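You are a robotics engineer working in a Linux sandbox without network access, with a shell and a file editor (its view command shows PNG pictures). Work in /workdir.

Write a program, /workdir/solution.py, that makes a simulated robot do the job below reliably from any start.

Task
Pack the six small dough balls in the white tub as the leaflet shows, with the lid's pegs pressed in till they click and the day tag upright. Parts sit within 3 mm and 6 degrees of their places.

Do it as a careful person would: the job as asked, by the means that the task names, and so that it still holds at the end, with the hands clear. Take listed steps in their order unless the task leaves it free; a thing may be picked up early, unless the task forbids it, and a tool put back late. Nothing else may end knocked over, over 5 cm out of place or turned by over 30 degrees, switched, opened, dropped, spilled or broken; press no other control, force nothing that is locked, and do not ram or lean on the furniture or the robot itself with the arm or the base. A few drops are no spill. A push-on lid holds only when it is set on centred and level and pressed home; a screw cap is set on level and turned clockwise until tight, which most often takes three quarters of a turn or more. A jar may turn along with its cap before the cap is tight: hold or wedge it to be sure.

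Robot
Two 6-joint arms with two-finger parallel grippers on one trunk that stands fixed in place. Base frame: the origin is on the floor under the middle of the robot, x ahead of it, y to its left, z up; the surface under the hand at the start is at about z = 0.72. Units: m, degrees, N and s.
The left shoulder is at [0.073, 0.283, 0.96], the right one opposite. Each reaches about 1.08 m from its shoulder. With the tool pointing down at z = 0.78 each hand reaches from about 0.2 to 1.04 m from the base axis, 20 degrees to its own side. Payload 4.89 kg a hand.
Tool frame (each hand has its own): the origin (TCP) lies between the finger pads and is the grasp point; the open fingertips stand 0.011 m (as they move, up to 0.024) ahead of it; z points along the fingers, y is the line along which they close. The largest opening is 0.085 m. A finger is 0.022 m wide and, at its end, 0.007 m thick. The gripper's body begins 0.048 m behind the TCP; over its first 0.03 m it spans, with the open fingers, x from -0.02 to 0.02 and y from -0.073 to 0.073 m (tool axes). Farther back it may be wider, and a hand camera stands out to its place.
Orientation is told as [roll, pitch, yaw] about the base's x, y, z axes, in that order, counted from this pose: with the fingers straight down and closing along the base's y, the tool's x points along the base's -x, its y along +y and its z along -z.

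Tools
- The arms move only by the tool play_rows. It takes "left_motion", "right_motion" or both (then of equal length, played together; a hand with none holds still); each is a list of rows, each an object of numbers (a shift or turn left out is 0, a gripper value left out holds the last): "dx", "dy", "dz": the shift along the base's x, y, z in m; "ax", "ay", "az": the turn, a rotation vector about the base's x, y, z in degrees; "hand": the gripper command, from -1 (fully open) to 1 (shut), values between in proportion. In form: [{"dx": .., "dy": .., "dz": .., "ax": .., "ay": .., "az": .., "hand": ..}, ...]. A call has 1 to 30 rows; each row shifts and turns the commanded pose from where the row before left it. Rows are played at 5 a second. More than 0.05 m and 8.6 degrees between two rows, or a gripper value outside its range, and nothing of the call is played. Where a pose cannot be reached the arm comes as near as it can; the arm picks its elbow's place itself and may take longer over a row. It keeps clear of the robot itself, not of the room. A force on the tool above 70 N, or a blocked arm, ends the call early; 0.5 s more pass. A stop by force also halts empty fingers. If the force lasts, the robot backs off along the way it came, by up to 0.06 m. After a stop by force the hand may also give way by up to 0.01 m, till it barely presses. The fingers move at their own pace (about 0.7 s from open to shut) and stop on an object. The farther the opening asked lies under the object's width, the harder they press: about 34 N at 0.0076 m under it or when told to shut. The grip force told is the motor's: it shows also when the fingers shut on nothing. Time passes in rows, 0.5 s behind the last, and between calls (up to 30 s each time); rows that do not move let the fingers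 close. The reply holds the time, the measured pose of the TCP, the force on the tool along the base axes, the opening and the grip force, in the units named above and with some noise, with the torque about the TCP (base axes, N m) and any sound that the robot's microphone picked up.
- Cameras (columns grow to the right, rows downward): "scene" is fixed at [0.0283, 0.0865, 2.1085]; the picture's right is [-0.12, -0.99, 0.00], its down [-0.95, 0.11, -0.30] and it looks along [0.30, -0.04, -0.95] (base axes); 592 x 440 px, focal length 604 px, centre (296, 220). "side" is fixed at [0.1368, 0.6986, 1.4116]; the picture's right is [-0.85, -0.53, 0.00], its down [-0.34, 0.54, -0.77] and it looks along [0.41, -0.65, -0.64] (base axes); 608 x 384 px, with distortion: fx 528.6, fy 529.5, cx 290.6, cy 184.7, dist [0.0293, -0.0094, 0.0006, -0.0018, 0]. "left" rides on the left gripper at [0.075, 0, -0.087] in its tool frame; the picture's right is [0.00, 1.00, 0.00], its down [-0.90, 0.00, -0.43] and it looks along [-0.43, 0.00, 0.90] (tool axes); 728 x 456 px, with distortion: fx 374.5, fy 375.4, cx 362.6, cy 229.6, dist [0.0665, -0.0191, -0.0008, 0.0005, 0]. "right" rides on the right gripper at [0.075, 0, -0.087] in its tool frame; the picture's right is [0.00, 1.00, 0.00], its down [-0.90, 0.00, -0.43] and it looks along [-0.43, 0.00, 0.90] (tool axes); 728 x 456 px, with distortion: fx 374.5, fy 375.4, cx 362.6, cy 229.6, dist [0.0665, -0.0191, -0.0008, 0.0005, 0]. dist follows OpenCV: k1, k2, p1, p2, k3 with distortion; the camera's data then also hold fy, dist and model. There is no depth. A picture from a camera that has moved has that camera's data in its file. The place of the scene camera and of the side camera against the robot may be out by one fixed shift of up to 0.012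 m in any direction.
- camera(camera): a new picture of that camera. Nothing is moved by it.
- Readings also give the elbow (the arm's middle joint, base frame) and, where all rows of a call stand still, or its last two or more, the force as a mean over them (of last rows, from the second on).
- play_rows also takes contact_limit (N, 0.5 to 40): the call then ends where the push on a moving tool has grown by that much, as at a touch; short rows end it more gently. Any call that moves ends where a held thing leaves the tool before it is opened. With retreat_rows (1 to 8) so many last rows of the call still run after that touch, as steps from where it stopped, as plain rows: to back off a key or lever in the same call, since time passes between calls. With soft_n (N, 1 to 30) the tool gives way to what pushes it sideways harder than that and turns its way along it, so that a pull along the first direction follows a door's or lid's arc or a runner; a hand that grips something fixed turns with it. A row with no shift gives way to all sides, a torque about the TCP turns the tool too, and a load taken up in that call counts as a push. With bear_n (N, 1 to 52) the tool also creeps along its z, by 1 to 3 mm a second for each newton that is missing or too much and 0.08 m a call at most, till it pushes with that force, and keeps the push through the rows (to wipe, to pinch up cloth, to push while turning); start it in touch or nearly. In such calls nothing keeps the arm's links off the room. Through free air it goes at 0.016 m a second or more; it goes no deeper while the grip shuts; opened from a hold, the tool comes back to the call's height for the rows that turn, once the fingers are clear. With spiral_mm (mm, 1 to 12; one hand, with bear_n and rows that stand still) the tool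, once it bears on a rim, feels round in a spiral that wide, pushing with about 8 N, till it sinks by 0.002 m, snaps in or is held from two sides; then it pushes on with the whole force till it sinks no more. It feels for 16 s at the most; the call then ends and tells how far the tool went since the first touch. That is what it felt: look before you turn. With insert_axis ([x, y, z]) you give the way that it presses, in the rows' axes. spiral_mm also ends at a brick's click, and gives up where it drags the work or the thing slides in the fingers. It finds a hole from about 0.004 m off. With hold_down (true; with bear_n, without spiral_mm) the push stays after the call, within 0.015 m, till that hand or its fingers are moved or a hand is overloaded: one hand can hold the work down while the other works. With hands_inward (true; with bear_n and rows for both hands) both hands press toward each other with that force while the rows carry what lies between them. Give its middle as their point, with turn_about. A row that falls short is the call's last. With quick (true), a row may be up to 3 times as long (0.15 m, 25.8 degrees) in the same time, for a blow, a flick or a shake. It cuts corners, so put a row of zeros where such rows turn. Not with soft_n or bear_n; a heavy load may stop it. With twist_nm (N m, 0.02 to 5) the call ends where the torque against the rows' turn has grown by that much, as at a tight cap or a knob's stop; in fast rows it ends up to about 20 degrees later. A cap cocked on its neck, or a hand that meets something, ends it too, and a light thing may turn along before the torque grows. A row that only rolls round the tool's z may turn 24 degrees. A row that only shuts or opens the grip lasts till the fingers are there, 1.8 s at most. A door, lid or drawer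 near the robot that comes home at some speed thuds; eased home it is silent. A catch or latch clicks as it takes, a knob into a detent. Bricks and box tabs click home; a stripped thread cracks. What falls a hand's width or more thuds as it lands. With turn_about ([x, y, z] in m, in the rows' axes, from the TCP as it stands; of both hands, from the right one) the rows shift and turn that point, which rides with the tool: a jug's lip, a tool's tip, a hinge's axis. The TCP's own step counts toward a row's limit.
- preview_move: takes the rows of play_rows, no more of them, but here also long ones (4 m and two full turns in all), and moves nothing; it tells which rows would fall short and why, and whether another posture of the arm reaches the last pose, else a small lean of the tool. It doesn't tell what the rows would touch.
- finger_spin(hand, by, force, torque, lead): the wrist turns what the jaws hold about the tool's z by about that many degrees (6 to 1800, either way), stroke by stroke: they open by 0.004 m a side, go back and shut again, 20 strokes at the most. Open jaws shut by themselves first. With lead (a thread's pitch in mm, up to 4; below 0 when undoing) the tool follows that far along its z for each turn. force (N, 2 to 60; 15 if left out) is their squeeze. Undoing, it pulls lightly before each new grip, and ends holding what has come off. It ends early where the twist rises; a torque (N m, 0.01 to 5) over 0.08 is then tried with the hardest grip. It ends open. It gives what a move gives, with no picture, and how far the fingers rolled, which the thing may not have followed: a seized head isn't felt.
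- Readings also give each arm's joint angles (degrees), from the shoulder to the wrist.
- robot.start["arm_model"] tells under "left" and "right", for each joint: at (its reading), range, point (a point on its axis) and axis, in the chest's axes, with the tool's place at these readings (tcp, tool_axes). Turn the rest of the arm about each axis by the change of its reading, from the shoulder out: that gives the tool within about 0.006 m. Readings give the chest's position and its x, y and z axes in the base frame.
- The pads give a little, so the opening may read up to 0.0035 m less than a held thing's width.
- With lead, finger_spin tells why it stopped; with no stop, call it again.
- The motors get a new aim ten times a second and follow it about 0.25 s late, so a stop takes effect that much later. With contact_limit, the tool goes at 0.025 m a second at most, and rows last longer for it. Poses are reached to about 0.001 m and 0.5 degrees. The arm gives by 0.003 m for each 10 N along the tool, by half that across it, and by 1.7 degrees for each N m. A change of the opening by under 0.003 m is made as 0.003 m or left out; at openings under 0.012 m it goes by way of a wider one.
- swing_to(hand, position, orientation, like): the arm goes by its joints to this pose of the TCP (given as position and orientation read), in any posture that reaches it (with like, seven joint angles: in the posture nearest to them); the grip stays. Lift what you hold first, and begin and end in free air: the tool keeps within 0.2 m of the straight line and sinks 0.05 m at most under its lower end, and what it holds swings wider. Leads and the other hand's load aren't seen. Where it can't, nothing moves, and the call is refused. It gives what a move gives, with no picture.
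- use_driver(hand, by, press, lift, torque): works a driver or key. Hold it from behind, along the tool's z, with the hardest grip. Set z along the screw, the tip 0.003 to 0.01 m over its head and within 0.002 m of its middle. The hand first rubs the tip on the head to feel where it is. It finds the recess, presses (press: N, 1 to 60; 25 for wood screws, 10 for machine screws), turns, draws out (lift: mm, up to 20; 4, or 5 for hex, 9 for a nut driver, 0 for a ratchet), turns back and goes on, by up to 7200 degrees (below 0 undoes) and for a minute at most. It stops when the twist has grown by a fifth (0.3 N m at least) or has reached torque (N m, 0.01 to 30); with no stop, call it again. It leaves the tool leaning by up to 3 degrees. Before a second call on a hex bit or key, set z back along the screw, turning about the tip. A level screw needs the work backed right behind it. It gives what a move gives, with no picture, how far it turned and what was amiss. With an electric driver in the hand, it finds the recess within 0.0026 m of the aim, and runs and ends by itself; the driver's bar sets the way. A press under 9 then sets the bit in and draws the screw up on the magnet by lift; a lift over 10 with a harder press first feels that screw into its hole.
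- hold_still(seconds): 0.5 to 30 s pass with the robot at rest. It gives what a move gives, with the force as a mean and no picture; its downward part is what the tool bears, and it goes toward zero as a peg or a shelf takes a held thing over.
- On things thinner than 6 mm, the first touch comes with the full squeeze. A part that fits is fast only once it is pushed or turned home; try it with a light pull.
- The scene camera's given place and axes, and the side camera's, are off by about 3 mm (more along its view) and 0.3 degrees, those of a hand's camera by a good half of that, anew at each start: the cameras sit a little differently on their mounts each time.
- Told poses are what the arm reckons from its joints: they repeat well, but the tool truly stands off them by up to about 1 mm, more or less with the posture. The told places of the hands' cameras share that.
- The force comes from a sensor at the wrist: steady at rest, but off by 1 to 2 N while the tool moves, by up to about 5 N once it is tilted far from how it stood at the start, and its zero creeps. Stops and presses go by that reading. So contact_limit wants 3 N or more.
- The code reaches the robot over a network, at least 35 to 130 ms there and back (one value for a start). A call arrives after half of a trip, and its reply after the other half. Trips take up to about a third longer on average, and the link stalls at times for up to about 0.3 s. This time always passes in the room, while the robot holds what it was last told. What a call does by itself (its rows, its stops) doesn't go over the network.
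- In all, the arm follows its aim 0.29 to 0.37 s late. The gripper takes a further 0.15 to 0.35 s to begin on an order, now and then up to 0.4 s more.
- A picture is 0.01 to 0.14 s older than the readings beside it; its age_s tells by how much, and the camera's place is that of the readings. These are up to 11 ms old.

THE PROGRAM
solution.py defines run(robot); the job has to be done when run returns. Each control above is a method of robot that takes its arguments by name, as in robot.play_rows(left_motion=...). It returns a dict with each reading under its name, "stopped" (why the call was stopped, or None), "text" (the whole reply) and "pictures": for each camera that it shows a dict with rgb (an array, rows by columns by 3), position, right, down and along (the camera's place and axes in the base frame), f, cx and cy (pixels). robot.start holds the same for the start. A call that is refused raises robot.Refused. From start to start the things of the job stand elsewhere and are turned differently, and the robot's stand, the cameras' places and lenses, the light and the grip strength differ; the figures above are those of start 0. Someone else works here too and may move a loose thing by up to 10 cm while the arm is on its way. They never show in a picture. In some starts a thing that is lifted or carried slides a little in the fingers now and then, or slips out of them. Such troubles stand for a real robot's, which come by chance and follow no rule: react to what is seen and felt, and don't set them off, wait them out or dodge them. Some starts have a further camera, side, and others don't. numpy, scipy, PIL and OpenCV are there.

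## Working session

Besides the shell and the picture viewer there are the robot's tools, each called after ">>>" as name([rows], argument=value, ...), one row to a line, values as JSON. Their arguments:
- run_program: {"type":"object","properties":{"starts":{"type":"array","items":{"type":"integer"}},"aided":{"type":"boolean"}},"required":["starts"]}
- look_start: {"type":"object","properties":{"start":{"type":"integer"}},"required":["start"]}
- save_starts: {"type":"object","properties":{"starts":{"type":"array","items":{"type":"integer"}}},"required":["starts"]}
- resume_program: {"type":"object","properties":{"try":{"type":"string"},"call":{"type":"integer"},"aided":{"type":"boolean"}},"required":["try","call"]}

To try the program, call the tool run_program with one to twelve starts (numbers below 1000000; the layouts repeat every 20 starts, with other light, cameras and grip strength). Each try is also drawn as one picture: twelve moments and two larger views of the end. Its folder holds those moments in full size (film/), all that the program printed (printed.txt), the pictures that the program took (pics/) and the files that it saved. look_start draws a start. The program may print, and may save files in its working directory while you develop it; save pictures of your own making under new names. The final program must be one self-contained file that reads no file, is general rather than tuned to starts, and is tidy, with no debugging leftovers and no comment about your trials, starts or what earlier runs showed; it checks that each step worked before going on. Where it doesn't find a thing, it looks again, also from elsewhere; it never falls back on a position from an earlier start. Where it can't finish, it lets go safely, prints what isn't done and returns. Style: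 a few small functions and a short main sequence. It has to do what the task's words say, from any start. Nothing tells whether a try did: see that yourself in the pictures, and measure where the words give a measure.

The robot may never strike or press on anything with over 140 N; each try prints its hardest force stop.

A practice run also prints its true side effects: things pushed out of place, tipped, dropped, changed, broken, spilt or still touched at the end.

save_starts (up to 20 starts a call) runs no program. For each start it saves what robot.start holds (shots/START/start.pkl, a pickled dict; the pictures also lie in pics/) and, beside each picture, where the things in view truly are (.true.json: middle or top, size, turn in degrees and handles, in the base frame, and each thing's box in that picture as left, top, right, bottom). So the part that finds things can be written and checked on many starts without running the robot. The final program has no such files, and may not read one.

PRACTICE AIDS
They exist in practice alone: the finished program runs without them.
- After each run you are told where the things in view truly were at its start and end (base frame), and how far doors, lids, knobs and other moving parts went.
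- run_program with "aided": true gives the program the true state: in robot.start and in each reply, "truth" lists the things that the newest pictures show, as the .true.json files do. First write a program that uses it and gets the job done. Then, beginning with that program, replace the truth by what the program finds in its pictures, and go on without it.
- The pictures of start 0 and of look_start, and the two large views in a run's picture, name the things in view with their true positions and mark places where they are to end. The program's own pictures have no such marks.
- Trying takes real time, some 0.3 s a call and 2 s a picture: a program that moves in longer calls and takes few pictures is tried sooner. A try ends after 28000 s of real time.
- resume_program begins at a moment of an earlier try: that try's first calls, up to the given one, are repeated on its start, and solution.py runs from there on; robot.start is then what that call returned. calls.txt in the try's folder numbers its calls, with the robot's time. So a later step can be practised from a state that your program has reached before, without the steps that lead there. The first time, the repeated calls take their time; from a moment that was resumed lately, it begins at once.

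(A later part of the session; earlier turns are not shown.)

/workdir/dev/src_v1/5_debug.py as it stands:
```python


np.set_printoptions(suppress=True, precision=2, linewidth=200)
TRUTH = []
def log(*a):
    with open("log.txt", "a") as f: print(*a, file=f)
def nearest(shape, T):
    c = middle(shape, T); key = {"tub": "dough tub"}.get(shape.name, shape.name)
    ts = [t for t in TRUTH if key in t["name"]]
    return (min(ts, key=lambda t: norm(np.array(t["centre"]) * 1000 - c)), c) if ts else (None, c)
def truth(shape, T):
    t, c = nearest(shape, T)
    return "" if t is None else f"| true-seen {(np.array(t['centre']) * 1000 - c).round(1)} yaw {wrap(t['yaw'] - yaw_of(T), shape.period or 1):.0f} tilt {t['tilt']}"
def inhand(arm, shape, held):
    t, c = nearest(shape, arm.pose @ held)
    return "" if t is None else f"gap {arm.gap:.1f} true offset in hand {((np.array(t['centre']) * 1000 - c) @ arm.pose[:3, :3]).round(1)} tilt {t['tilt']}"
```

```bash
cd /workdir; cat src/4_job.py
```

```text
# ---------------------------------------------------------------- how the parts are held

# hand: the hand's pose in the part's frame. width: the part's, between the pads.
# wide, tight, loose: the openings to come with, to hold and to let go.
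# deeper: how much farther the fingers go if nothing stops them. risk: how much less sure it is.
Grip = namedtuple("Grip", "hand width wide tight loose deeper risk")


def grip_at(tips, width, risk=0, deeper=0):
    """A firm grip, given by the pose of the fingertips in the part's frame."""
    return Grip(tips @ pose(z=fingertip(width)), width, width + 12, 0, width + 8, deeper, risk + 3 * deeper)


def by_faces(xs, z, leans):
    return [grip_at(pose(x, 0, z, 0, lean), 4, abs(x + 1) / 3) for x in xs for lean in leans]


def by_edges(xs):
    """Grips across a divider that lies flat or aslant."""
    return [grip_at(pose(x, 0, 17, 0, 0, slant - 90) @ pose(0, 0, -17 * sin - depth, spin),
                    34 * np.sqrt(1 - sin ** 2) + 4 * sin, abs(x) / 4 + 1.5 * abs(slant), 6 - depth)
            for x in xs for slant in (-36, -24, -12, 0, 12, 24, 36) for sin in [abs(np.sin(np.radians(slant)))]
            for depth in (6, 0) for spin in (0, 180)]


def by_sides(z, width):
    """Grips across a peg or tag that has fallen over."""
    return [grip_at(pose(0, 0, z, 90, lean) @ pose(0, 0, -depth, spin), width, deeper=6 - depth)
            for lean in (60, 90, 110, 135) for depth in (6, 0) for spin in (0, 180)]


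def one_end_first(length):
    """A divider's way past the rim: one end dips in and is laid against the wall, then the other follows."""
    slant = -np.degrees(14 / length)
    return [pose(2, 0, 61, 0, slant), pose(2, 0, 48, 0, slant), pose(-1.8, 0, 48, 0, slant),
            pose(-1.8, 0, 39), pose(-1, 0, 34), pose(-1, 0, -2)]


# rest: its height as it is laid out. sunk: how much of it its holder or seat hides. holder: what it stands in.
# way: the poses, counted from its place, by which it goes in. touch: the force that tells that it is blocked.
# grips: those that can put it in its place. pickups: those after which the other hand has to take it over.
Part = namedtuple("Part", "shape rest sunk holder way touch grips pickups")
RACK = [box(85, 22, (0, 0)), box((46, 64), 9, (12, 12)), box((-64, -46), 9, (12, 12))]
LONG_DIVIDER = Part(LONG, 6, -1, RACK, one_end_first(213), 8,
                    by_faces((0, -15, 15, -55, 55, -82, 82), 14, (0, -20, 20)),
                    by_edges((-90, -65, -45, -20, 20, 45, 65, 90)) + by_faces((-60, -20, 20, 60), 18, (135, 225)))
SHORT_DIVIDER = Part(SHORT, 6, -1, RACK, one_end_first(143), 8,
                     by_faces((-20, 20, -35, 35, -49, 49), 14, (0, -20, 20)),
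                     by_edges((-58, -44, -28, 0, 28, 44, 58)) + by_faces((-50, -28, 28, 50), 18, (135, 225)))
DOUGH_BALL = Part(BALL, 4, -1, [], [pose(z=50), pose()], 4, [Grip(pose(0, 0, 33.5, 45), 46, 66, 45, 54, 0, 0)], [])
TUB_LID = Part(LID, 0, -1, [], [pose(z=14), pose(z=-2)], 10, [grip_at(pose(z=14), 16)], [])
LOCKING_PEG = Part(PEG, 5, 15, [box(20, 20, (1, 1)), box(10, 10, (13, 13))], [pose(z=22), pose(z=4)], 8,
                   [grip_at(pose(z=18.7), 18), grip_at(pose(-6, 0, 23.5, 0, 30), 18)], by_sides(2, 8.5))
DAY_TAG = Part(TAG, 5, 17, [box(26, 20, (1, 1)), box(24, 6, (13, 13))], [pose(z=22), pose(z=-2)], 8,
               [grip_at(pose(0, -4, 27, 90), 40), grip_at(pose(0, -9.5, 35.5, 90, 30), 40)], by_sides(11, 40))

# The leaflet's steps: each part and its place in the tub's frame.
STEPS = [(LONG_DIVIDER, pose(z=4)),
         *[(SHORT_DIVIDER, pose(x, 0, 4, 90)) for x in (36, -36)],
         *[(DOUGH_BALL, pose(x, y, 4)) for x in (72, 0, -72) for y in (37, -37)],
         (TUB_LID, pose(z=45)),
         *[(LOCKING_PEG, pose(x, 0, 40)) for x in (-HOLE_X, HOLE_X)],
         (DAY_TAG, pose(0, POCKET_Y, 9))]

# What the fingers have to keep clear of: floor, pocket, walls, lugs, ribs and the leaflet's slope behind the tub.
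ROUND_THE_TUB = [box(111, 76, (4, 4)), POCKET,
                 *[solid * (x, y, 1) for x in (1, -1) for y in (1, -1) for solid in (
                     box(111, (72, 76), (52, 52)), box((107, 111), 76, (52, 52)), box((111, 136), 16, (52, 52)),
                     box((30, 42), (64, 72), (34, 34)), box((99, 107), 6, (34, 34)))],
                 *[box(230, (100 + 0.7 * z, 300), (z, z)) for z in range(10, 250, 10)]]


def twins(shape, step=90):
    """The turns of a part about its own upright that change nothing."""
    return [pose(yaw=yaw) for yaw in range(0, 360, shape.period or step)]


def as_seen(part, T=np.eye(4)):
    """The part's shape, less what a socket hides of it when it is upright."""
    return part.shape._replace(sunk=part.sunk) if tilt_of(T) < 8 else part.shape


def difference(shape, A, B):
    """How far any point of a part lies from itself in two poses."""
    points = np.vstack(shape.solids)
    return norm(put(A, points) - put(B, points), axis=1).max()


# ---------------------------------------------------------------- keeping track of the table

class Job:
    """The two arms and what they know of the table."""

    def __init__(self, robot):
        self.robot, reply = robot, dict(robot.start)
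        self.arms = [Arm(robot, "right", reply), Arm(robot, "left", reply)]
        self.tub = pose(550, 0, TABLE)
        self.cover = TUB, pose()
        self.todo, self.seated, self.loose, self.fixtures = list(STEPS), [], [], []

    @property
    def other(self):
        return self.arms[self.arm is self.arms[0]]

    def parts(self):
        """The parts whose poses are known."""
        return [(part, self.tub @ place) for part, place in self.seated] + self.loose

    def arms_for(self, T):
        aside = T[1, 3] - self.tub[1, 3]
        return sorted(self.arms, key=lambda arm: -arm.sign * aside - 300 * (arm is self.arm) + 999 * bool(arm.load))

    def use(self, arm):
        self.arm = arm
        self.other.park()

    def views(self, options, arms=None):
        """Pictures from the first set of poses that an arm reaches."""
        for arm in arms or self.arms_for(options[0][0]) if options else ():
            self.use(arm)
            for poses in filter(arm.reaches, options):
                arm.travel(poses[0])
                if not arm.load:
                    arm.grip(85)
                views = [arm.look()]
                for T in poses[1:]:
                    arm.go(T)
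                    views.append(arm.look())
                return views
        return []

    def heights(self):
        """The map of the heights of what stands on the table."""
        solids = self.fixtures + [put(self.tub, solid) for solid in ROUND_THE_TUB]
        solids += [put(T, solid) for part, T in self.parts() for solid in part.shape.solids]
        grid = np.full((1300, 1800), TABLE, np.float32)
        for solid in sorted(solids, key=lambda s: s[:, 2].max()):
            flat = solid[:, 1::-1] + (900, 0)
            cv2.fillConvexPoly(grid, flat[hull(flat)].round().astype(np.int32), solid[:, 2].max())
        return grid

    def prepare(self, views, shape):
        """Tell the views what can stand before this part, and leave out the known ones of its colour."""
        heights = self.heights()
        for view in views:
            view.heights = heights
            for part, T in self.parts():
                if part.shape.colour is shape.colour:
                    view.hide(part.shape.solids, T, margin=2)


def viewpoint(point, height, yaw, angle, aside=0, lean=0):
    """The hand pose whose camera, height above the point, sees it at this angle from the vertical."""
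    camera = pose(*point, yaw) @ pose(-height * np.tan(np.radians(angle)), aside, height, 0, -lean)
    return camera @ pose(75, 0, -87.5)


def settle(views, shape, T, reach):
    """Fit a part that may lie any way."""
    free = range(6) if shape.period else (X, Y, Z) if shape.name == BALL.name else (X, Y, Z, PITCH, ROLL)
    T = fit(views, shape, right_way_up(views, shape, T), free, reach, pose(*bounds(shape)[0]))
    return right_way_up(views, shape, T)


def ranked(views, shape, poses):
    found = sorted(((score(views, shape, T), T) for T in poses), key=lambda c: -c[0])
    if found and found[0][0] > 0.25: log("  ranked", shape.name, *[f"{m:.2f}{six(T, 0)}" for i, (m, T) in enumerate(found[:12]) if m > 0.25 and all(apart(T, P) > 3 for _, P in found[:i])][:7])  #D
    return found


def upright_ones(views, shape, rest, count):
    """Scores and poses of what looks like the part standing at this height, the best first."""
    seeds = [T for view in views[-2:] if count for T in likely_places(view, shape, pose(z=TABLE + rest), count)]
    return ranked(views, shape, [fit(views, shape, T, reach=16 if len(views) > 1 else 4) for T in seeds])


def fallen_ones(views, shape, spot, guesses):
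    """Scores and poses of what looks like the part lying any way near a spot, the best first."""
    seeds = [T if shape is not BALL else pose(*middle(BALL, T) - bounds(BALL)[0])
             for T in likely_poses(views, shape, spot, 10)]
    log("  fallen:")  #D
    return ranked(views, shape, [settle(views, shape, T, 9) for T in seeds + guesses])


def look_over(job, spot):
    """Three pictures of the table round a spot."""
    return job.views([[viewpoint((*spot, TABLE), 340, yaw, angle - back, aside)
                       for angle, aside in ((28, 0), (12, -70), (12, 70))]
                      for yaw, back in ((0, 0), (0, 14), (90, 0), (-90, 0))])


def places_to_look(job, shape, rest):
    """The spots that the scene camera suggests, and then all over the table."""
    for arm in job.arms:
        arm.park()
    scene = View(job.robot.camera(camera="scene")["pictures"]["scene"])
    if shape is not job.cover[0]:
        job.prepare([scene], shape)
    yield from [T[:2, 3] for _, T in upright_ones([scene], shape, rest, 8) if apart(T, job.tub) < 520][:2]
    yield from sorted(itertools.product((300, 480, 660), (-300, 0, 300)), key=lambda p: norm(p - job.tub[:2, 3]))


def track_tub(job, views, search=False):
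    """Bring the tub's pose up to date from pictures. Tells whether they show it."""
    shape, place = job.cover
    T = fit(views, shape, job.tub @ place, reach=9)
    value, T = max([(score(views, shape, T), T), *upright_ones(views, shape, place[2, 3], 3 * search)],
                   key=lambda c: c[0])
    log("  tub", numbers(inv(job.tub @ place) @ T)[[0, 1, 3]].round(2), round(value, 2)); rec("tub", views, shape, job.tub @ place)  #D
    if value > 0.5:
        job.tub = min((T @ twin @ inv(place) for twin in twins(shape)),
                      key=lambda P: abs(wrap(yaw_of(P) - yaw_of(job.tub))))
    return value > 0.5


def find_tub(job, *first):
    for spot in itertools.chain(first, places_to_look(job, job.cover[0], job.cover[1][2, 3])):
        if (views := look_over(job, spot)) and track_tub(job, views, search=True):
            return
    raise Failed("the tub is not to be seen")


def check_tub(job, yaw):
    """Have the working arm measure the tub from above, and look for it if it has been moved."""
    arm = job.arm
    for _ in range(3):
        views = job.views([[viewpoint(put(job.tub, np.array([0, 0, 52])), 240, way, 23)] for way in (yaw, 0)], [arm])
        if views and track_tub(job, views):
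            return
        find_tub(job, job.tub[:2, 3])
        job.use(arm)


def calibrate_camera(job, arm):
    """Learn from the tub how a hand's camera sits, and its colour cast."""
    for _ in range(3):
        over = [pose(*job.tub[:2, 3], TABLE + height, yaw) @ pose(x, y) for height, yaw, x, y in
                [(190, 0, 0, 0), (150, -90, 0, 0), (130, 0, 20, 50), (130, 0, 20, -50), (150, 90, 0, 0)]]
        if not (views := job.views([over, over[:4], over[:1] + over[2:4]], [arm])):
            return
        fix, T = calibrate(views, TUB, job.tub)
        log("calibrated", arm.side, six(fix, 2), six(T, 2), white_gains(views, T), [round(match(view, TUB, T), 2) for view in views])  #D
        if min(match(view, TUB, T) for view in views) > 0.2:
            arm.fix, arm.gains, job.tub = fix, arm.gains * white_gains(views, T), T
            return
        find_tub(job, job.tub[:2, 3])


def survey(job, wanted, spot):
    """Note the parts that stand round a spot, and a wanted one that has fallen there."""
    views = look_over(job, spot)
    if not views:
        return
    log(" SURVEY", wanted.shape.name, np.round(spot))  #D
    if norm(job.tub[:2, 3] - spot) < 150:
        track_tub(job, views, search=True)
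    job.loose = [(part, T) for part, T in job.loose if norm(T[:2, 3] - spot) > 170]
    for part in (TUB_LID, LONG_DIVIDER, SHORT_DIVIDER, DOUGH_BALL, LOCKING_PEG, DAY_TAG):
        job.prepare(views, part.shape)
        missing = sum(p is part for p, _ in job.todo) - sum(p is part for p, _ in job.loose)
        rec("upright", views, as_seen(part), part.rest, missing, spot) if missing > 0 else None  #D
        for value, T in upright_ones(views, as_seen(part), part.rest, missing + 2) if missing > 0 else ():
            if value > 0.5 and norm(T[:2, 3] - spot) < 230 and all(apart(T, P) > 25 for p, P in job.loose if p is part):
                job.loose.append((part, T))
                if apart(T, job.tub) > 110:
                    job.fixtures += [put(T, solid) for solid in part.holder]
    job.loose.sort(key=lambda known: norm(known[1][:2, 3] - spot))
    job.prepare(views, wanted.shape)
    places = [job.tub @ place for part, place in job.todo if part is wanted]
    if len(places) > sum(part is wanted for part, _ in job.loose):
        rec("fallen", views, wanted.shape, spot, places)  #D
        job.loose[:0] = [(wanted, T) for value, T in fallen_ones(views, wanted.shape, spot, places)[:1] if value > 0.35]


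def inspect(job, part, T):
    """The part's pose from two close pictures, if it is about at T."""
    shape, point, size = as_seen(part, T), middle(part.shape, T), bounds(part.shape)[1]
    height = max(130 + 0.62 * size[0], TABLE + 200 - point[2])
    across, heights = wrap(yaw_of(T) + 90, 180), job.heights()
    angles = (32, 16) if size[1] < 5 else (22, 4)
    options = [[viewpoint(point, height, yaw, angle, aside) for angle, aside in zip(angles, (15, -15))]
               for yaw in (across, *sorted(wrap(across + np.array([45, -45, 90, -90, 180])), key=abs))]
    views = job.views([poses for poses in options if all(clearance(heights, P, 85) > 5 for P in poses)])
    if not views:
        return None
    if apart(T, job.tub) < 150 and part is not TUB_LID:
        track_tub(job, views)
    job.prepare(views, shape)
    rec("inspect", views, shape, T)  #D
    free = settle(views, shape, fit(views, shape, T, (X, Y, Z), 16), 6)
    level = fit(views, shape, pose(*free[:2, 3], T[2, 3], yaw_of(free)), reach=6)
    T = level if tilt_of(T) < 1 and difference(shape, level, free) < 2.8 else free
    log("  inspect", shape.name, six(T), "level" if T is level else "FREE", round(difference(shape, level, free), 1), [round(match(view, shape, T), 2) for view in views], truth(shape, T))  #D
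    return T if score(views, shape, T) > 0.35 else None


def find(job, part):
    """The pose of a part of this kind that isn't yet known to be in its place."""
    spots = places_to_look(job, as_seen(part), part.rest)
    while True:
        if known := [number for number, (p, _) in enumerate(job.loose) if p is part]:
            guess = job.loose.pop(known[0])[1]
            if (T := inspect(job, part, guess)) is not None:
                return T
        elif (spot := next(spots, None)) is not None:
            survey(job, part, spot)
        else:
            raise Failed(f"no {part.shape.name} is to be seen")


# ---------------------------------------------------------------- planning a grip

def clearance(heights, hand, opening, width=None):
    """How far the gripper stays above what is on the table, at an opening and as it closes to a width."""
    sinking = fingertip(width or opening) - fingertip(opening)
    return above(heights, put(hand @ pose(z=-sinking), gripper_points(round(opening)))).min()


def handovers(job, part, held, giver):
    """Ways to pass a part to the other hand, the easiest first: strain, the part's pose, the giver's, the grip."""
    taker, ways = job.arms[giver is job.arms[0]], []
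    centre, size = bounds(part.shape)
    for grip, twin in itertools.product([grip for grip in part.grips if tilt_of(grip.hand) < 1], twins(part.shape)):
        a, b = inv(held @ twin), grip.hand
        tips, cameras = (norm((a - b) @ point) for point in ((0, 0, -24, 1), (-75, 0, 87, 1)))
        if tips > min(44, 0.33 * size.max()) and cameras > 90 and -0.75 < a[:3, 2] @ b[:3, 2] < 0.55:
            up, side = (way / norm(way) for way in (a[:3, 2] + b[:3, 2], (a[:3, 2] - b[:3, 2]) * giver.sign))
            between = pose()
            between[:3, :3] = np.cross(side, up), side, up
            for yaw in (0, -30, 30):
                T = pose(max(job.tub[0, 3] - 60, 470), 0, TABLE + 150, yaw) @ between @ pose(*-centre)
                ways.append((giver.strain(T @ a) + taker.strain(T @ b) + grip.risk + abs(yaw) / 2, T, T @ a, grip))
    return sorted(ways, key=lambda way: way[0])


def seat_for(job, part, place, grip, heights):
    """The strain at the part's place, and that place, turned so that it suits the working arm and this grip."""
    def strain(seat):
        hand = job.tub @ seat @ grip.hand
        return job.arm.strain(hand) + 500 * (part is not DOUGH_BALL and clearance(heights, hand, grip.loose) < 0)

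    return min(((strain(place @ twin), place @ twin) for twin in twins(part.shape)), key=lambda s: s[0])


def plan(job, part, T, place):
    """Choose an arm and a grip. Returns the grip and the part's pose as the grip counts it."""
    heights = job.heights()
    roomy = cv2.dilate(heights, np.ones((9, 9), np.uint8))
    if not part.shape.period:
        T = pose(*T[:3, 3], yaw_of(job.tub)) if tilt_of(T) < 10 else T @ pose(yaw=np.degrees(np.arctan2(-T[2, 0], T[2, 1])))
    for arm in job.arms_for(T):
        job.use(arm)
        options = []
        for grip, twin in itertools.product(part.grips + part.pickups, twins(part.shape, 15)):
            hand = T @ twin @ grip.hand
            if tilt_of(hand) > 50 or clearance(heights, hand, grip.wide, grip.width) < -0.8:
                continue
            if any(grip is g for g in part.grips):
                strain, seat = seat_for(job, part, place, grip, heights)
                then = job.tub @ seat @ grip.hand
            else:
                strain, _, then, _ = [*handovers(job, part, inv(grip.hand), arm), (500, None, hand, None)][0]
            strain += arm.strain(hand) + grip.risk + 30 * (clearance(roomy, hand, grip.wide, grip.width) < -0.8)
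            options.append((strain, grip, T @ twin, [hand @ pose(z=50), hand, then]))
        log("  options", arm.side, len(options), *[f"{o[0]:.0f}{six(o[1].hand, 0)}" for o in sorted(options, key=lambda o: o[0])[:2]])  #D
        for strain, grip, P, poses in sorted(options, key=lambda option: option[0])[:20]:
            if strain < 500 and arm.reaches(poses):
                return grip, P
    raise Failed(f"no hand can get at the {part.shape.name}")


# ---------------------------------------------------------------- handling

def clear_of_all(job, hand):
    """The working hand's pose, raised or lowered so that its load passes over the tub."""
    shape, place = job.cover
    lowest = put(hand @ job.arm.load.held, np.vstack(job.arm.load.part.shape.solids))[:, 2].min()
    return raised(hand, put(job.tub @ place, np.vstack(shape.solids))[:, 2].max() + 20 - lowest)


def pick(job, part, T, grip):
    """Take the part up, after a last look from just above it."""
    arm, shape = job.arm, as_seen(part, T)
    arm.travel(T @ grip.hand @ pose(z=50))
    arm.grip(85)
    view = arm.look()
    job.prepare([view], shape)
    rec("last", [view], shape, T, grip.hand)  #D
    seen = fit([view], shape, T, (Y, YAW) if bounds(shape)[1][0] > 100 else (X, Y), 9, grip.hand)
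    log("  last look", six(inv(T @ grip.hand) @ seen @ grip.hand), round(match(view, shape, seen), 2), round(filled(view, shape, seen), 2), truth(shape, seen))  #D
    if filled(view, shape, seen) < 0.5:
        raise Failed("it is not where it was")
    hand = seen @ grip.hand
    arm.grip(grip.wide)
    if arm.feel([hand @ pose(z=22), hand @ pose(z=-0.7 - grip.deeper)], 5) > grip.deeper + 3.5:
        job.fixtures += [put(arm.pose, solid[solid[:, 2] < 0]) for solid in gripper(grip.wide)[::3]]
        raise Failed("something is in the fingers' way")
    arm.grip(grip.tight)
    log("  gripped", round(arm.gap, 1), arm.reading("grip_force"), arm.reading("force"))  #D
    offset = numbers(inv(hand) @ arm.pose)
    arm.load = Load(part, grip, inv(grip.hand @ pose(offset[X], 0, offset[Z])), seen)
    arm.check_hold()
    arm.go(raised(arm.pose, 20), step=8)
    arm.go(clear_of_all(job, arm.pose), step=20)


def check_slide(job, side_view, doubt):
    """Measure the load's pose in the working hand afresh, and take it if it is off by more than the doubt."""
    arm, (part, _, held, _) = job.arm, job.arm.load
    views = [arm.look(at_load=True), side_view]
    hand = views[0].hand
    job.prepare(views, part.shape)
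    side = put(inv(hand), side_view.T[:3, 3])[1]
    side_view.hide([solid for solid in gripper(arm.gap) if solid[:, 1].mean() * side > 0], hand, margin=3)
    free = (X, Z) if part is DOUGH_BALL else (X, Z, PITCH)
    rec("slide", views, part.shape, hand, held, job.cover[0], job.tub @ job.cover[1])  #D
    seen = fit(views, part.shape, hand @ held, free, 16, inv(held) @ pose(z=-15))
    log("  in hand", round(difference(part.shape, seen, hand @ held), 1), (inv(hand) @ np.r_[middle(part.shape, seen) - middle(part.shape, hand @ held), 0])[:3].round(1), numbers(inv(hand) @ seen @ inv(held))[4].round(1), [round(match(v, part.shape, seen), 2) for v in views], inhand(arm, part.shape, held))  #D
    if difference(part.shape, seen, hand @ held) > doubt:
        arm.load = arm.load._replace(held=inv(hand) @ seen)


def look_from_the_side(job):
    """The other hand's picture of the working hand's load."""
    arm, point = job.other, middle(job.arm.load.part.shape, job.arm.pose @ job.arm.load.held)
    poses = ([viewpoint(point, 195, azimuth * arm.sign, 55, lean=lean)]
             for azimuth, lean in ((-45, 30), (-60, 30), (-75, 30), (-90, 30), (-110, 25)))
    for T, in filter(arm.reaches, poses):
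        arm.travel(T)
        view = arm.look()
        arm.go(arm.home)
        return view


def hand_over(job):
    """Pass the load to the other hand, which takes it so that it can put it in its place."""
    giver, taker = job.arm, job.other
    part, _, held, origin = giver.load
    for _, T, hand, grip in handovers(job, part, held, giver)[:8]:
        if giver.reaches([hand]):
            giver.travel(hand)
            if taker.reaches([T @ grip.hand @ pose(z=70), T @ grip.hand]):
                break
    else:
        raise Failed("the hands can't meet")
    taker.travel(T @ grip.hand @ pose(z=70))
    taker.grip(85)
    check_slide(job, taker.look(), 0)
    T = giver.pose @ giver.load.held @ inv(hand @ held) @ T
    taker.grip(grip.wide + 4)
    if taker.feel([T @ grip.hand @ pose(z=25), T @ grip.hand], 5) > 3.5:
        raise Failed("the other hand can't get at it")
    taker.grip(grip.tight)
    if not taker.holds():
        raise Failed("the other hand has missed it")
    taker.load = Load(part, grip, inv(grip.hand), pose(*middle(part.shape, origin)[:2], TABLE, yaw_of(T)))
    giver.grip(giver.load.grip.loose + 4)
    giver.load = None
    giver.go(giver.pose @ pose(z=60), step=12)
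    job.use(taker)


def press(arm):
    """Push a peg on till it clicks, and take the force off again."""
    for _ in range(14):
        arm.move(raised(arm.pose, -2))
        log("    press", round(arm.pose[2, 3], 1), arm.reading("force"))  #D
        if "heard: snap" in arm.reply["text"] or arm.reading("force")[2] > 45:
            break
    arm.move(raised(arm.pose, 0.27 * arm.reading("force")[2]))


def put_in(job, place):
    """Carry the load to its place, lower it in and let go."""
    arm, (part, grip, _, _) = job.arm, job.arm.load
    _, seat = seat_for(job, part, place, grip, job.heights())
    for doubt in (2.5, 0, 0, 0):
        if part is not TUB_LID:
            check_tub(job, yaw_of(job.tub @ seat @ grip.hand))
        arm.go(clear_of_all(job, job.tub @ seat @ inv(arm.load.held)))
        if side_view := look_from_the_side(job):
            check_slide(job, side_view, doubt)
        way = [job.tub @ seat @ T @ inv(arm.load.held) for T in part.way]
        arm.go(clear_of_all(job, way[0]))
        if arm.feel(way, part.touch) < 4.5:
            if part is LOCKING_PEG:
                press(arm)
            arm.load = None
            arm.grip(grip.loose)
            arm.go(raised(arm.pose, 45), step=10)
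            return
        arm.go(clear_of_all(job, arm.pose), step=10)
    raise Failed("it doesn't go in")


def let_go(job):
    """Set down what a hand still holds where it was taken from, and draw the hands back."""
    for arm in sorted(job.arms, key=lambda arm: bool(arm.load)):
        if arm.load and arm.holds():
            job.use(arm)
            down = arm.load.origin @ inv(arm.load.held)
            arm.move(*route(arm.pose, raised(down, 30)))
            arm.move(down, step=3, contact_limit=4)
        arm.load = None
        if apart(arm.pose, arm.home) > 10:
            arm.grip(min(max(arm.opening, arm.gap + 8), 85))
            arm.move(arm.pose @ pose(z=50), step=15)


def sits(part, T, place):
    """Whether a part's pose is that of its place."""
    off = norm(middle(part.shape, T) - middle(part.shape, place))
    turn = min(norm(turn_of(inv(place @ twin) @ T)) for twin in twins(part.shape)) if part.shape.period else tilt_of(T)
    log("  SITS?", (put(inv(place), middle(part.shape, T)) - bounds(part.shape)[0]).round(1), round(turn, 1)) if off < 20 else None  #D
    return off < 2.8 and turn < 6


def bring(job, part, T, place):
    """Move a part from its pose T to its place. Returns the pose in which it is then seen, if it is."""
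    grip, T = plan(job, part, T, place)
    try:
        if part is TUB_LID:
            check_tub(job, 0)
        pick(job, part, T, grip)
        if not any(grip is g for g in part.grips):
            hand_over(job)
        put_in(job, place)
        return inspect(job, part, job.tub @ place)
    except Failed as trouble:
        print(f"{part.shape.name}: {trouble}; looking again")
        log("FAILED", trouble, six(job.arm.pose, 0), job.arm.reply["clock"])  #D
        let_go(job)


def do_step(job):
    """Bring the next part to its place, and see that it sits there."""
    part = job.todo[0][0]
    T = find(job, part)
    for _ in range(7):
        free = [number for number, (p, _) in enumerate(job.todo) if p is part]
        number = min(free, key=lambda n: min(apart(job.tub @ job.todo[n][1], T), 25))
        place = job.todo[number][1]
        if sits(part, T, job.tub @ place):
            job.seated.append(job.todo.pop(number))
            if part is TUB_LID:
                job.cover = LID, inv(job.tub) @ T
            return
        T = bring(job, part, T, place)
        if T is None:
            survey(job, part, job.arm.pose[:2, 3])
            T = find(job, part)
    raise Failed(f"the {part.shape.name} doesn't get to its place")


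def run(robot):
    job = Job(robot)
    try:
        find_tub(job)
        for arm in (job.other, job.arm):
            calibrate_camera(job, arm)
        while job.todo:
            log("STEP", job.todo[0][0].shape.name, job.arm.reply["clock"])  #D
            do_step(job)
        print("The tub is packed.")
    except (Failed, robot.Refused) as trouble:
        print(f"Stopped: {trouble}. Not in place:", ", ".join(part.shape.name for part, _ in job.todo))
        let_go(job)
    for arm in job.arms:
        arm.park()
```

```bash
cd /workdir; cat src/2_vision.py src/5_debug.py
```

```text
# ---------------------------------------------------------------- seeing

def hull(flat):
    return cv2.convexHull(flat.astype(np.float32), returnPoints=False).ravel()


def camera_pose(picture):
    T = np.eye(4)
    T[:3, :3] = Rotation.from_matrix(np.c_[picture["right"], picture["down"], picture["along"]]).as_matrix()
    T[:3, 3] = np.array(picture["position"]) * 1000
    return T


class View:
    """A picture and its camera. fix corrects the camera's told pose, gains its colour cast."""

    def __init__(self, picture, fix=np.eye(4), gains=1):
        self.rgb = np.minimum(np.array(picture["rgb"], float, order="C") * gains, 255).round().astype(np.uint8)
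        self.told = camera_pose(picture)
        self.T = self.told @ fix
        self.f = np.array([picture["f"], picture.get("fy", picture["f"])])
        self.centre = np.array([picture["cx"], picture["cy"]]) - 0.5
        self.dist = picture.get("dist", np.zeros(5))
        self.blind = np.zeros(self.rgb.shape[:2], np.uint8)
        self.hsv = cv2.cvtColor(cv2.GaussianBlur(self.rgb, (0, 0), 0.7), cv2.COLOR_RGB2HSV).astype(int)
        self.images = {}
        self.heights = None

    def flat(self, points, T=None):
        """Where points would show without the lens, at unit focal length."""
        T = self.T if T is None else T
        local = (points - T[:3, 3]) @ T[:3, :3]
        return local[..., :2] / np.maximum(local[..., 2:], 1)

    def project(self, points, T=None):
        x, y = np.moveaxis(self.flat(points, T), -1, 0)
        k1, k2, p1, p2 = self.dist[:4]
        r2 = np.minimum(x * x + y * y, 2)
        gain = 1 + k1 * r2 + k2 * r2 * r2
        return np.stack([x * gain + 2 * p1 * x * y + p2 * (r2 + 2 * x * x),
                         y * gain + 2 * p2 * x * y + p1 * (r2 + 2 * y * y)], -1) * self.f + self.centre

    def hide(self, solids, T, margin=4):
        """Leave out the pixels that these solids cover."""
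        mask = np.zeros_like(self.blind)
        for solid in solids:
            points = put(T, solid)
            points = points[hull(self.flat(points))]
            rim = np.linspace(points, np.roll(points, -1, 0), 8, axis=1).reshape(-1, 3)
            cv2.fillPoly(mask, [self.project(rim).round().astype(np.int32)], 1)
        self.blind |= cv2.dilate(mask, np.ones((2 * margin + 1,) * 2, np.uint8))

    def at(self, image, pixels):
        index = np.clip(pixels.round(), 0, np.array(image.shape[1::-1]) - 1).astype(int)
        return image[index[..., 1], index[..., 0]]

    def shows(self, pixels):
        inside = ((pixels > 3) & (pixels < np.array(self.blind.shape[::-1]) - 4)).all(-1)
        return inside & (self.at(self.blind, pixels) == 0)

    def sees(self, points):
        """Which points are in the picture and not behind anything that is known to stand on the table."""
        seen = self.shows(self.project(points))
        if self.heights is not None:
            rays = self.T[:3, 3] - points
            rays = points[:, None] + np.arange(1.5, 56, 1.5)[:, None] * (rays / rays[:, 2:])[:, None]
            seen &= (above(self.heights, rays) > 0).all(1)
        return seen

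    def mix(self, colour):
        """A picture in which the colour is bright and edges keep their true places."""
        return self.rgb.astype(np.float32) @ np.float32(colour.weights)

    def mask(self, colour):
        """Which pixels have the colour, in light or shade."""
        hue, saturation, value = np.moveaxis(self.hsv, -1, 0)
        least = colour.saturation[0] * np.minimum((262 - value) / 25 if colour.pale else 1, 1)
        return ((abs(wrap(hue - colour.hue[0], 180)) <= colour.hue[1]) & (value > 35)
                & (saturation >= least) & (saturation <= colour.saturation[1]))

    def image(self, colour, fine=False):
        """The mix (fine) or the mask (from 0 to 1), smoothed."""
        if (colour, fine) not in self.images:
            image = self.mix(colour) if fine else self.mask(colour).astype(np.float32)
            self.images[colour, fine] = cv2.GaussianBlur(image, (0, 0), 0.7)
        return self.images[colour, fine]

    def coloured(self, colour, pixels):
        return self.at(self.image(colour), pixels) > 0.5


def outline(view, shape, T):
    """Points along the part's outline (own frame), their outward ways in the picture, and which show."""
    points, ways, bodies = [], [], []
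    for number, solid in enumerate([*shape.solids, *shape.holes]):
        flat = view.flat(put(T, solid)) * view.f
        corners = hull(flat)
        solid, flat = solid[corners], flat[corners]
        side = np.roll(flat, -1, 0) - flat
        length = np.maximum(norm(side, axis=1), 1e-6)
        way = np.c_[side[:, 1], -side[:, 0]] / length[:, None]
        ends = np.cumsum(length)
        steps = np.linspace(0, ends[-1], int(np.clip(ends[-1] / 2.5, 16, 600)), endpoint=False)
        i = np.searchsorted(ends, steps, side="right")
        share = ((ends[i] - steps) / length[i])[:, None]
        points.append(solid[i] * share + np.roll(solid, -1, 0)[i] * (1 - share))
        ways.append(way[i] if number < len(shape.solids) else -way[i])
        if number < len(shape.solids):
            bodies.append((way, (way * flat).sum(1)))
    outer = sum(len(p) for p in points[:len(bodies)])
    points, ways = np.vstack(points), np.vstack(ways)
    beside = view.flat(put(T, points)) * view.f + 1.5 * ways
    keep = ~np.any([(beside @ way.T < offset).all(1) for way, offset in bodies], axis=0)
    keep[outer:] = True
    keep &= points[:, 2] > shape.sunk
    return points[keep], ways[keep], view.sees(put(T, points[keep]))


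Edges = namedtuple("Edges", "points ways pixels weight offset")


def edges(view, shape, T, reach, fine):
    """The picture's edges within reach (pixels) of the part's outline; where there is none, the weight is 0."""
    points, ways, shown = outline(view, shape, T)
    points, ways = points[shown], ways[shown]
    pixels = view.project(put(T, points))
    steps = np.arange(-reach - 1.5, reach + 1.6, 0.5)
    lines = pixels[:, None] + steps[:, None] * ways[:, None]
    profile = map_coordinates(view.image(shape.colour, fine), [lines[..., 1], lines[..., 0]], order=1, mode="nearest")
    drop, steps = (profile[:, :-4] - profile[:, 4:]) * view.shows(lines)[:, 2:-2], steps[2:-2]
    k = np.clip((drop * (1 - 0.4 * (steps / reach) ** 2)).argmax(1), 1, len(steps) - 2)
    before, peak, after = (drop[np.arange(len(k)), k + d] for d in (-1, 0, 1))
    offset = steps[k] + np.clip(0.25 * (before - after) / np.minimum(before - 2 * peak + after, -1e-3), -0.5, 0.5)
    weight = np.minimum(peak / (0.1 * view.at(view.hsv, pixels)[:, 2] + 2 if fine else 0.6), 1)
    weight *= (weight > 0.3) & (peak >= np.maximum(before, after)) & (np.minimum(before, after) > 0)
    return Edges(points, ways, pixels + offset[:, None] * ways, weight, offset)


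def misfit(view, found, T, camera=None):
    return found.weight * ((view.project(put(T, found.points), camera) - found.pixels) * found.ways).sum(1)


def moved(T, free, by, frame=np.eye(4)):
    """T shifted and turned in the free directions of a frame that is given in T's own."""
    change = np.zeros(6)
    change[list(free)] = by
    return T @ frame @ pose(*change) @ inv(frame)


def fit(views, shape, T, free=None, reach=10, frame=np.eye(4)):
    """Lay the part's outline on the edges in the pictures."""
    free = free or ((X, Y, YAW) if shape.period else (X, Y))
    for r in [r for r in (24, 16, 12, 9, 6, 4, 2.5, 2) if r <= reach]:
        found = [edges(view, shape, T, r, r < 3 or shape.colour.pale) for view in views]

        def residuals(by):
            trial = moved(T, free, by, frame)
            return np.concatenate([misfit(v, f, trial) for v, f in zip(views, found)] + [0.15 * by])

        best = least_squares(residuals, np.zeros(len(free)), loss="cauchy", f_scale=r / 3, max_nfev=20)
        T = moved(T, free, best.x, frame)
    return T


def match(view, shape, T):
    """From 0 to 1: how well the outline lies on edges with the part's colour inside, on its worst side."""
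    centre, sides = put(T, shape.solids[0].mean(0)), []
    slack = 1.2 + 0.6 * view.f[0] / norm(centre - view.T[:3, 3])
    found = [edges(view, shape, T, np.ceil(slack + 1), fine) for fine in (True, shape.colour is WHITE)]
    points, ways = found[0][:2]
    inside = view.project(put(T, points)) - np.c_[[1.5, 3, 5]][:, None] * ways
    good = np.max([f.weight * (abs(f.offset) < slack) for f in found], 0) * view.coloured(shape.colour, inside).any(0)
    for axis in np.delete(T[:3, :3].T, abs(T[2, :3]).argmax(), 0):
        way = view.project(centre + axis) - view.project(centre)
        facing = [np.maximum(ways @ w / norm(w), 0) ** 4 for w in (way, -way)]
        sides += [share @ good / share.sum() for share in facing if share.sum() > 1.5] or [0]
    return float(min(sides) + np.mean(sides)) / 2 if outline(view, shape, T)[2].mean() > 0.25 else 0.0


def score(views, shape, T):
    """The match in the two pictures that show the part best."""
    return np.mean(sorted(match(view, shape, T) for view in views)[-2:])


def filled(view, shape, T):
    """The share of the part's outline that has its colour inside."""
    points, ways, shown = outline(view, shape, T)
    inside = view.project(put(T, points[shown])) - 3 * ways[shown]
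    return (view.coloured(shape.colour, inside).sum() + 1) / (len(inside) + 1)


def likely_places(view, shape, rest, count):
    """Poses, turned and shifted from the pose rest, where the part's plan stands out in the picture."""
    cell, places = 2.0, []
    solids = [put(rest, s) for s in shape.solids]
    level = solids[0][:, 2].mean()
    grid = np.stack(np.meshgrid(np.arange(130, 960, cell), np.arange(-600, 600, cell), [level], indexing="ij"), -1)[:, :, 0]
    pixels = view.project(grid).astype(np.float32)
    if shape.colour is WHITE:
        image = np.log(view.image(WHITE, fine=True) + 20)
        image = np.tanh(6 * (image - cv2.GaussianBlur(image, (0, 0), 3)))
    else:
        image = view.image(shape.colour)
    image = cv2.remap(image * (1 - view.blind), pixels[..., 0], pixels[..., 1], cv2.INTER_LINEAR)
    radius = max(norm(s[:, :2], axis=1).max() for s in solids)
    half = int(radius / cell) + 8
    round_ = not shape.period and rest[2, 2] > 0.9
    best, yaws = np.full(image.shape, -1.0), np.zeros(image.shape)
    for yaw in [0] if round_ else np.arange(-180, 0 if shape.period else 180, min(15, 300 / radius)):
        plan = np.zeros((2 * half + 1,) * 2, np.uint8)
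        for solid in solids:
            flat = put(pose(yaw=yaw), solid)[:, 1::-1] / cell + half
            cv2.fillConvexPoly(plan, (flat[hull(flat)] * 16).astype(np.int32), 1, shift=4)
        band = np.ones((5, 5), np.uint8)
        inner = plan - cv2.erode(plan, band)
        outer = cv2.dilate(plan, band, iterations=1 if shape.colour is WHITE else 3) - plan
        score = cv2.filter2D(image, -1, inner / inner.sum() - outer / outer.sum())
        yaws[score > best], best = yaw, np.maximum(score, best)
    while len(places) < count and best.max() > 0.2:
        i, j = np.unravel_index(best.argmax(), best.shape)
        places.append(pose(*grid[i, j, :2], 0, yaws[i, j]) @ rest)
        best[norm(grid - grid[i, j], axis=-1) < 22] = 0
    return places


def likely_poses(views, shape, spot, count):
    """Poses near a spot, lying any way, in which the part covers its colour in all the pictures."""
    random = np.random.default_rng(0)
    centre, size = bounds(shape)
    images = []
    for view in views:
        mask = view.mask(shape.colour).astype(np.uint8)
        broad = np.ones((int(1.5 * np.median(size) * view.f[0] / (view.T[2, 3] - TABLE - 50)),) * 2, np.uint8)
        other = view.blind | cv2.dilate(cv2.erode(mask, broad), broad, iterations=2) & mask
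        images.append(cv2.GaussianBlur((2.0 * mask - 1) * (1 - other), (0, 0), 1))

    def colour_at(points):
        pixels = [view.project(points) for view in views]
        return np.array([view.at(image, p) * view.shows(p) for view, image, p in zip(views, images, pixels)])

    corners = [solid[random.integers(len(solid), size=(2, 30))] for solid in shape.solids]
    body = 0.94 * (np.vstack([a + (b - a) * random.random((30, 1)) for a, b in corners]) - centre)

    def worth(trials, spread):
        turns = Rotation.from_euler("ZYX", trials[:, 3:], degrees=True).as_matrix()
        points = trials[:, None, :3] + body @ turns.transpose(0, 2, 1)
        rays = np.array([((view.T[:3, 3] - trials[:, :3])[:, None] @ turns)[:, 0] for view in views])
        area = abs(rays) @ (size.min() / size) * 300 ** 2 / norm(rays, axis=-1) ** 3
        cover = colour_at(points).mean(-1)
        return (cover * (spread + area * (cover > 0))).mean(0) - 0.1 * np.maximum(TABLE - points[..., 2].min(1), 0)

    space = random.uniform((-190, -190, 0), (190, 190, 90), (200000, 3)) + (*spot, TABLE)
    seen = colour_at(space)
    space = space[(seen.min(0) > -0.3) & (seen.sum(0) > 1.2) & (above(views[0].heights, space) > -5)]
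    if not len(space):
        return []
    trials = np.c_[random.choice(space, 8000), random.uniform((-90, -30, -180), (90, 30, 180), (8000, 3))]
    for spread in np.geomspace(1, 0.1, 14):
        trials = trials[np.argsort(-worth(trials, spread))]
        niches = np.c_[trials[:, :2] // 20, trials[:, 5] // 90]
        best = trials[np.sort(np.unique(niches, axis=0, return_index=True)[1])[:int(count + 60 * spread)]]
        scale = spread * np.r_[[size.max() / 20 + 3] * 3, 6, 6, 25] * random.random((30, len(best), 1))
        trials = np.vstack([best, *(best + scale * random.normal(size=scale.shape))])
    return [pose(*b) @ pose(*-centre) for b in best[:count]]


def right_way_up(views, shape, T):
    """The pose, turned in the part's plane so that its marks lie where its colour is lacking."""
    if shape.marks is None:
        return T
    centre, size = bounds(shape)
    turned = [moved(T, [PITCH], [by], pose(*centre)) for by in range(0, 360, 90 if size[0] < size[2] else 180)]
    return min(turned, key=lambda P: sum(v.coloured(shape.colour, v.project(put(P, shape.marks))).sum()
                                         for v in views))


def calibrate(views, shape, T):
    """The hand camera's true seat (as a fix) and the part's pose, from views from several sides."""
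    fix = np.eye(4)
    poses = [fit([view], shape, T, reach=16) for view in views]
    for _ in range(2):
        found = [edges(view, shape, P, 2.5, True) for view, P in zip(views, poses)]

        def residuals(by):
            fix, P = pose(*by[:6]), moved(T, (X, Y, YAW), by[6:])
            return np.concatenate([misfit(v, f, P, v.told @ fix) for v, f in zip(views, found)]
                                  + [by[:6] * (0.05, 0.05, 0.05, 0.5, 0.5, 0.5)] * 20)

        best = least_squares(residuals, np.zeros(9), loss="soft_l1", f_scale=0.4).x
        fix, T = pose(*best[:6]), moved(T, (X, Y, YAW), best[6:])
        for view in views:
            view.T = view.told @ fix
        poses = [T] * len(views)
    return fix, T


def white_gains(views, T):
    """The gains that make the inside of the tub white."""
    floor = put(T, np.array(list(itertools.product(range(-100, 101, 5), range(-65, 66, 5), [4]))))
    colours = np.vstack([v.at(v.rgb, pixels[v.shows(pixels)]) for v in views for pixels in [v.project(floor)]])
    colours = colours[(colours.max(1) <= max(245, colours.max(1).min())) & (colours.min(1) > 0)]
    white = np.median(colours / colours.mean(1, keepdims=True), 0)
    return white.max() / white




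import pickle, warnings, zlib, copy
warnings.simplefilter("ignore")
np.set_printoptions(suppress=True, precision=2, linewidth=200, legacy="1.25")
TRUTH = []
def log(*a):
    with open("log.txt", "a") as f: print(*a, file=f)
def six(T, n=1):
    v = numbers(T).round(n)
    return "[" + " ".join(f"{a:g}" for a in v + 0.0) + "]"
COUNT = [0]
def note(view, reply, arm):
    TRUTH[:] = reply.get("truth", [])
    COUNT[0] += 1
    view.meta = dict(n=COUNT[0], side=arm.side, gains=arm.gains, truth=list(TRUTH), gap=arm.gap)
def slim(a):
    if isinstance(a, View):
        d = {k: v for k, v in a.__dict__.items() if k not in ("rgb", "hsv", "images", "blind", "heights")}
        d["blind"] = zlib.compress(a.blind.tobytes())
        d["heights"] = None if a.heights is None else zlib.compress(a.heights.tobytes(), 1)
        return ("view", d)
    if isinstance(a, Shape): return ("shape", a.name, a.sunk)
    if isinstance(a, list): return [slim(b) for b in a]
    return a
def rec(kind, *args):
    with open("rec.pkl", "ab") as f: pickle.dump((kind, slim(list(args))), f)
def nearest(shape, T):
    c = middle(shape, T); key = {"tub": "dough tub"}.get(shape.name, shape.name)
    ts = [t for t in TRUTH if key in t["name"]]
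    return (min(ts, key=lambda t: norm(np.array(t["centre"]) * 1000 - c)), c) if ts else (None, c)
def truth(shape, T):
    t, c = nearest(shape, T)
    return "" if t is None else f"| true-seen {(np.array(t['centre']) * 1000 - c).round(1)} tilt {t['tilt']}"
def inhand(arm, shape, held):
    t, c = nearest(shape, arm.pose @ held)
    return "" if t is None else f"| true in hand {((np.array(t['centre']) * 1000 - c) @ arm.pose[:3, :3]).round(1)} tilt {t['tilt']}"
```

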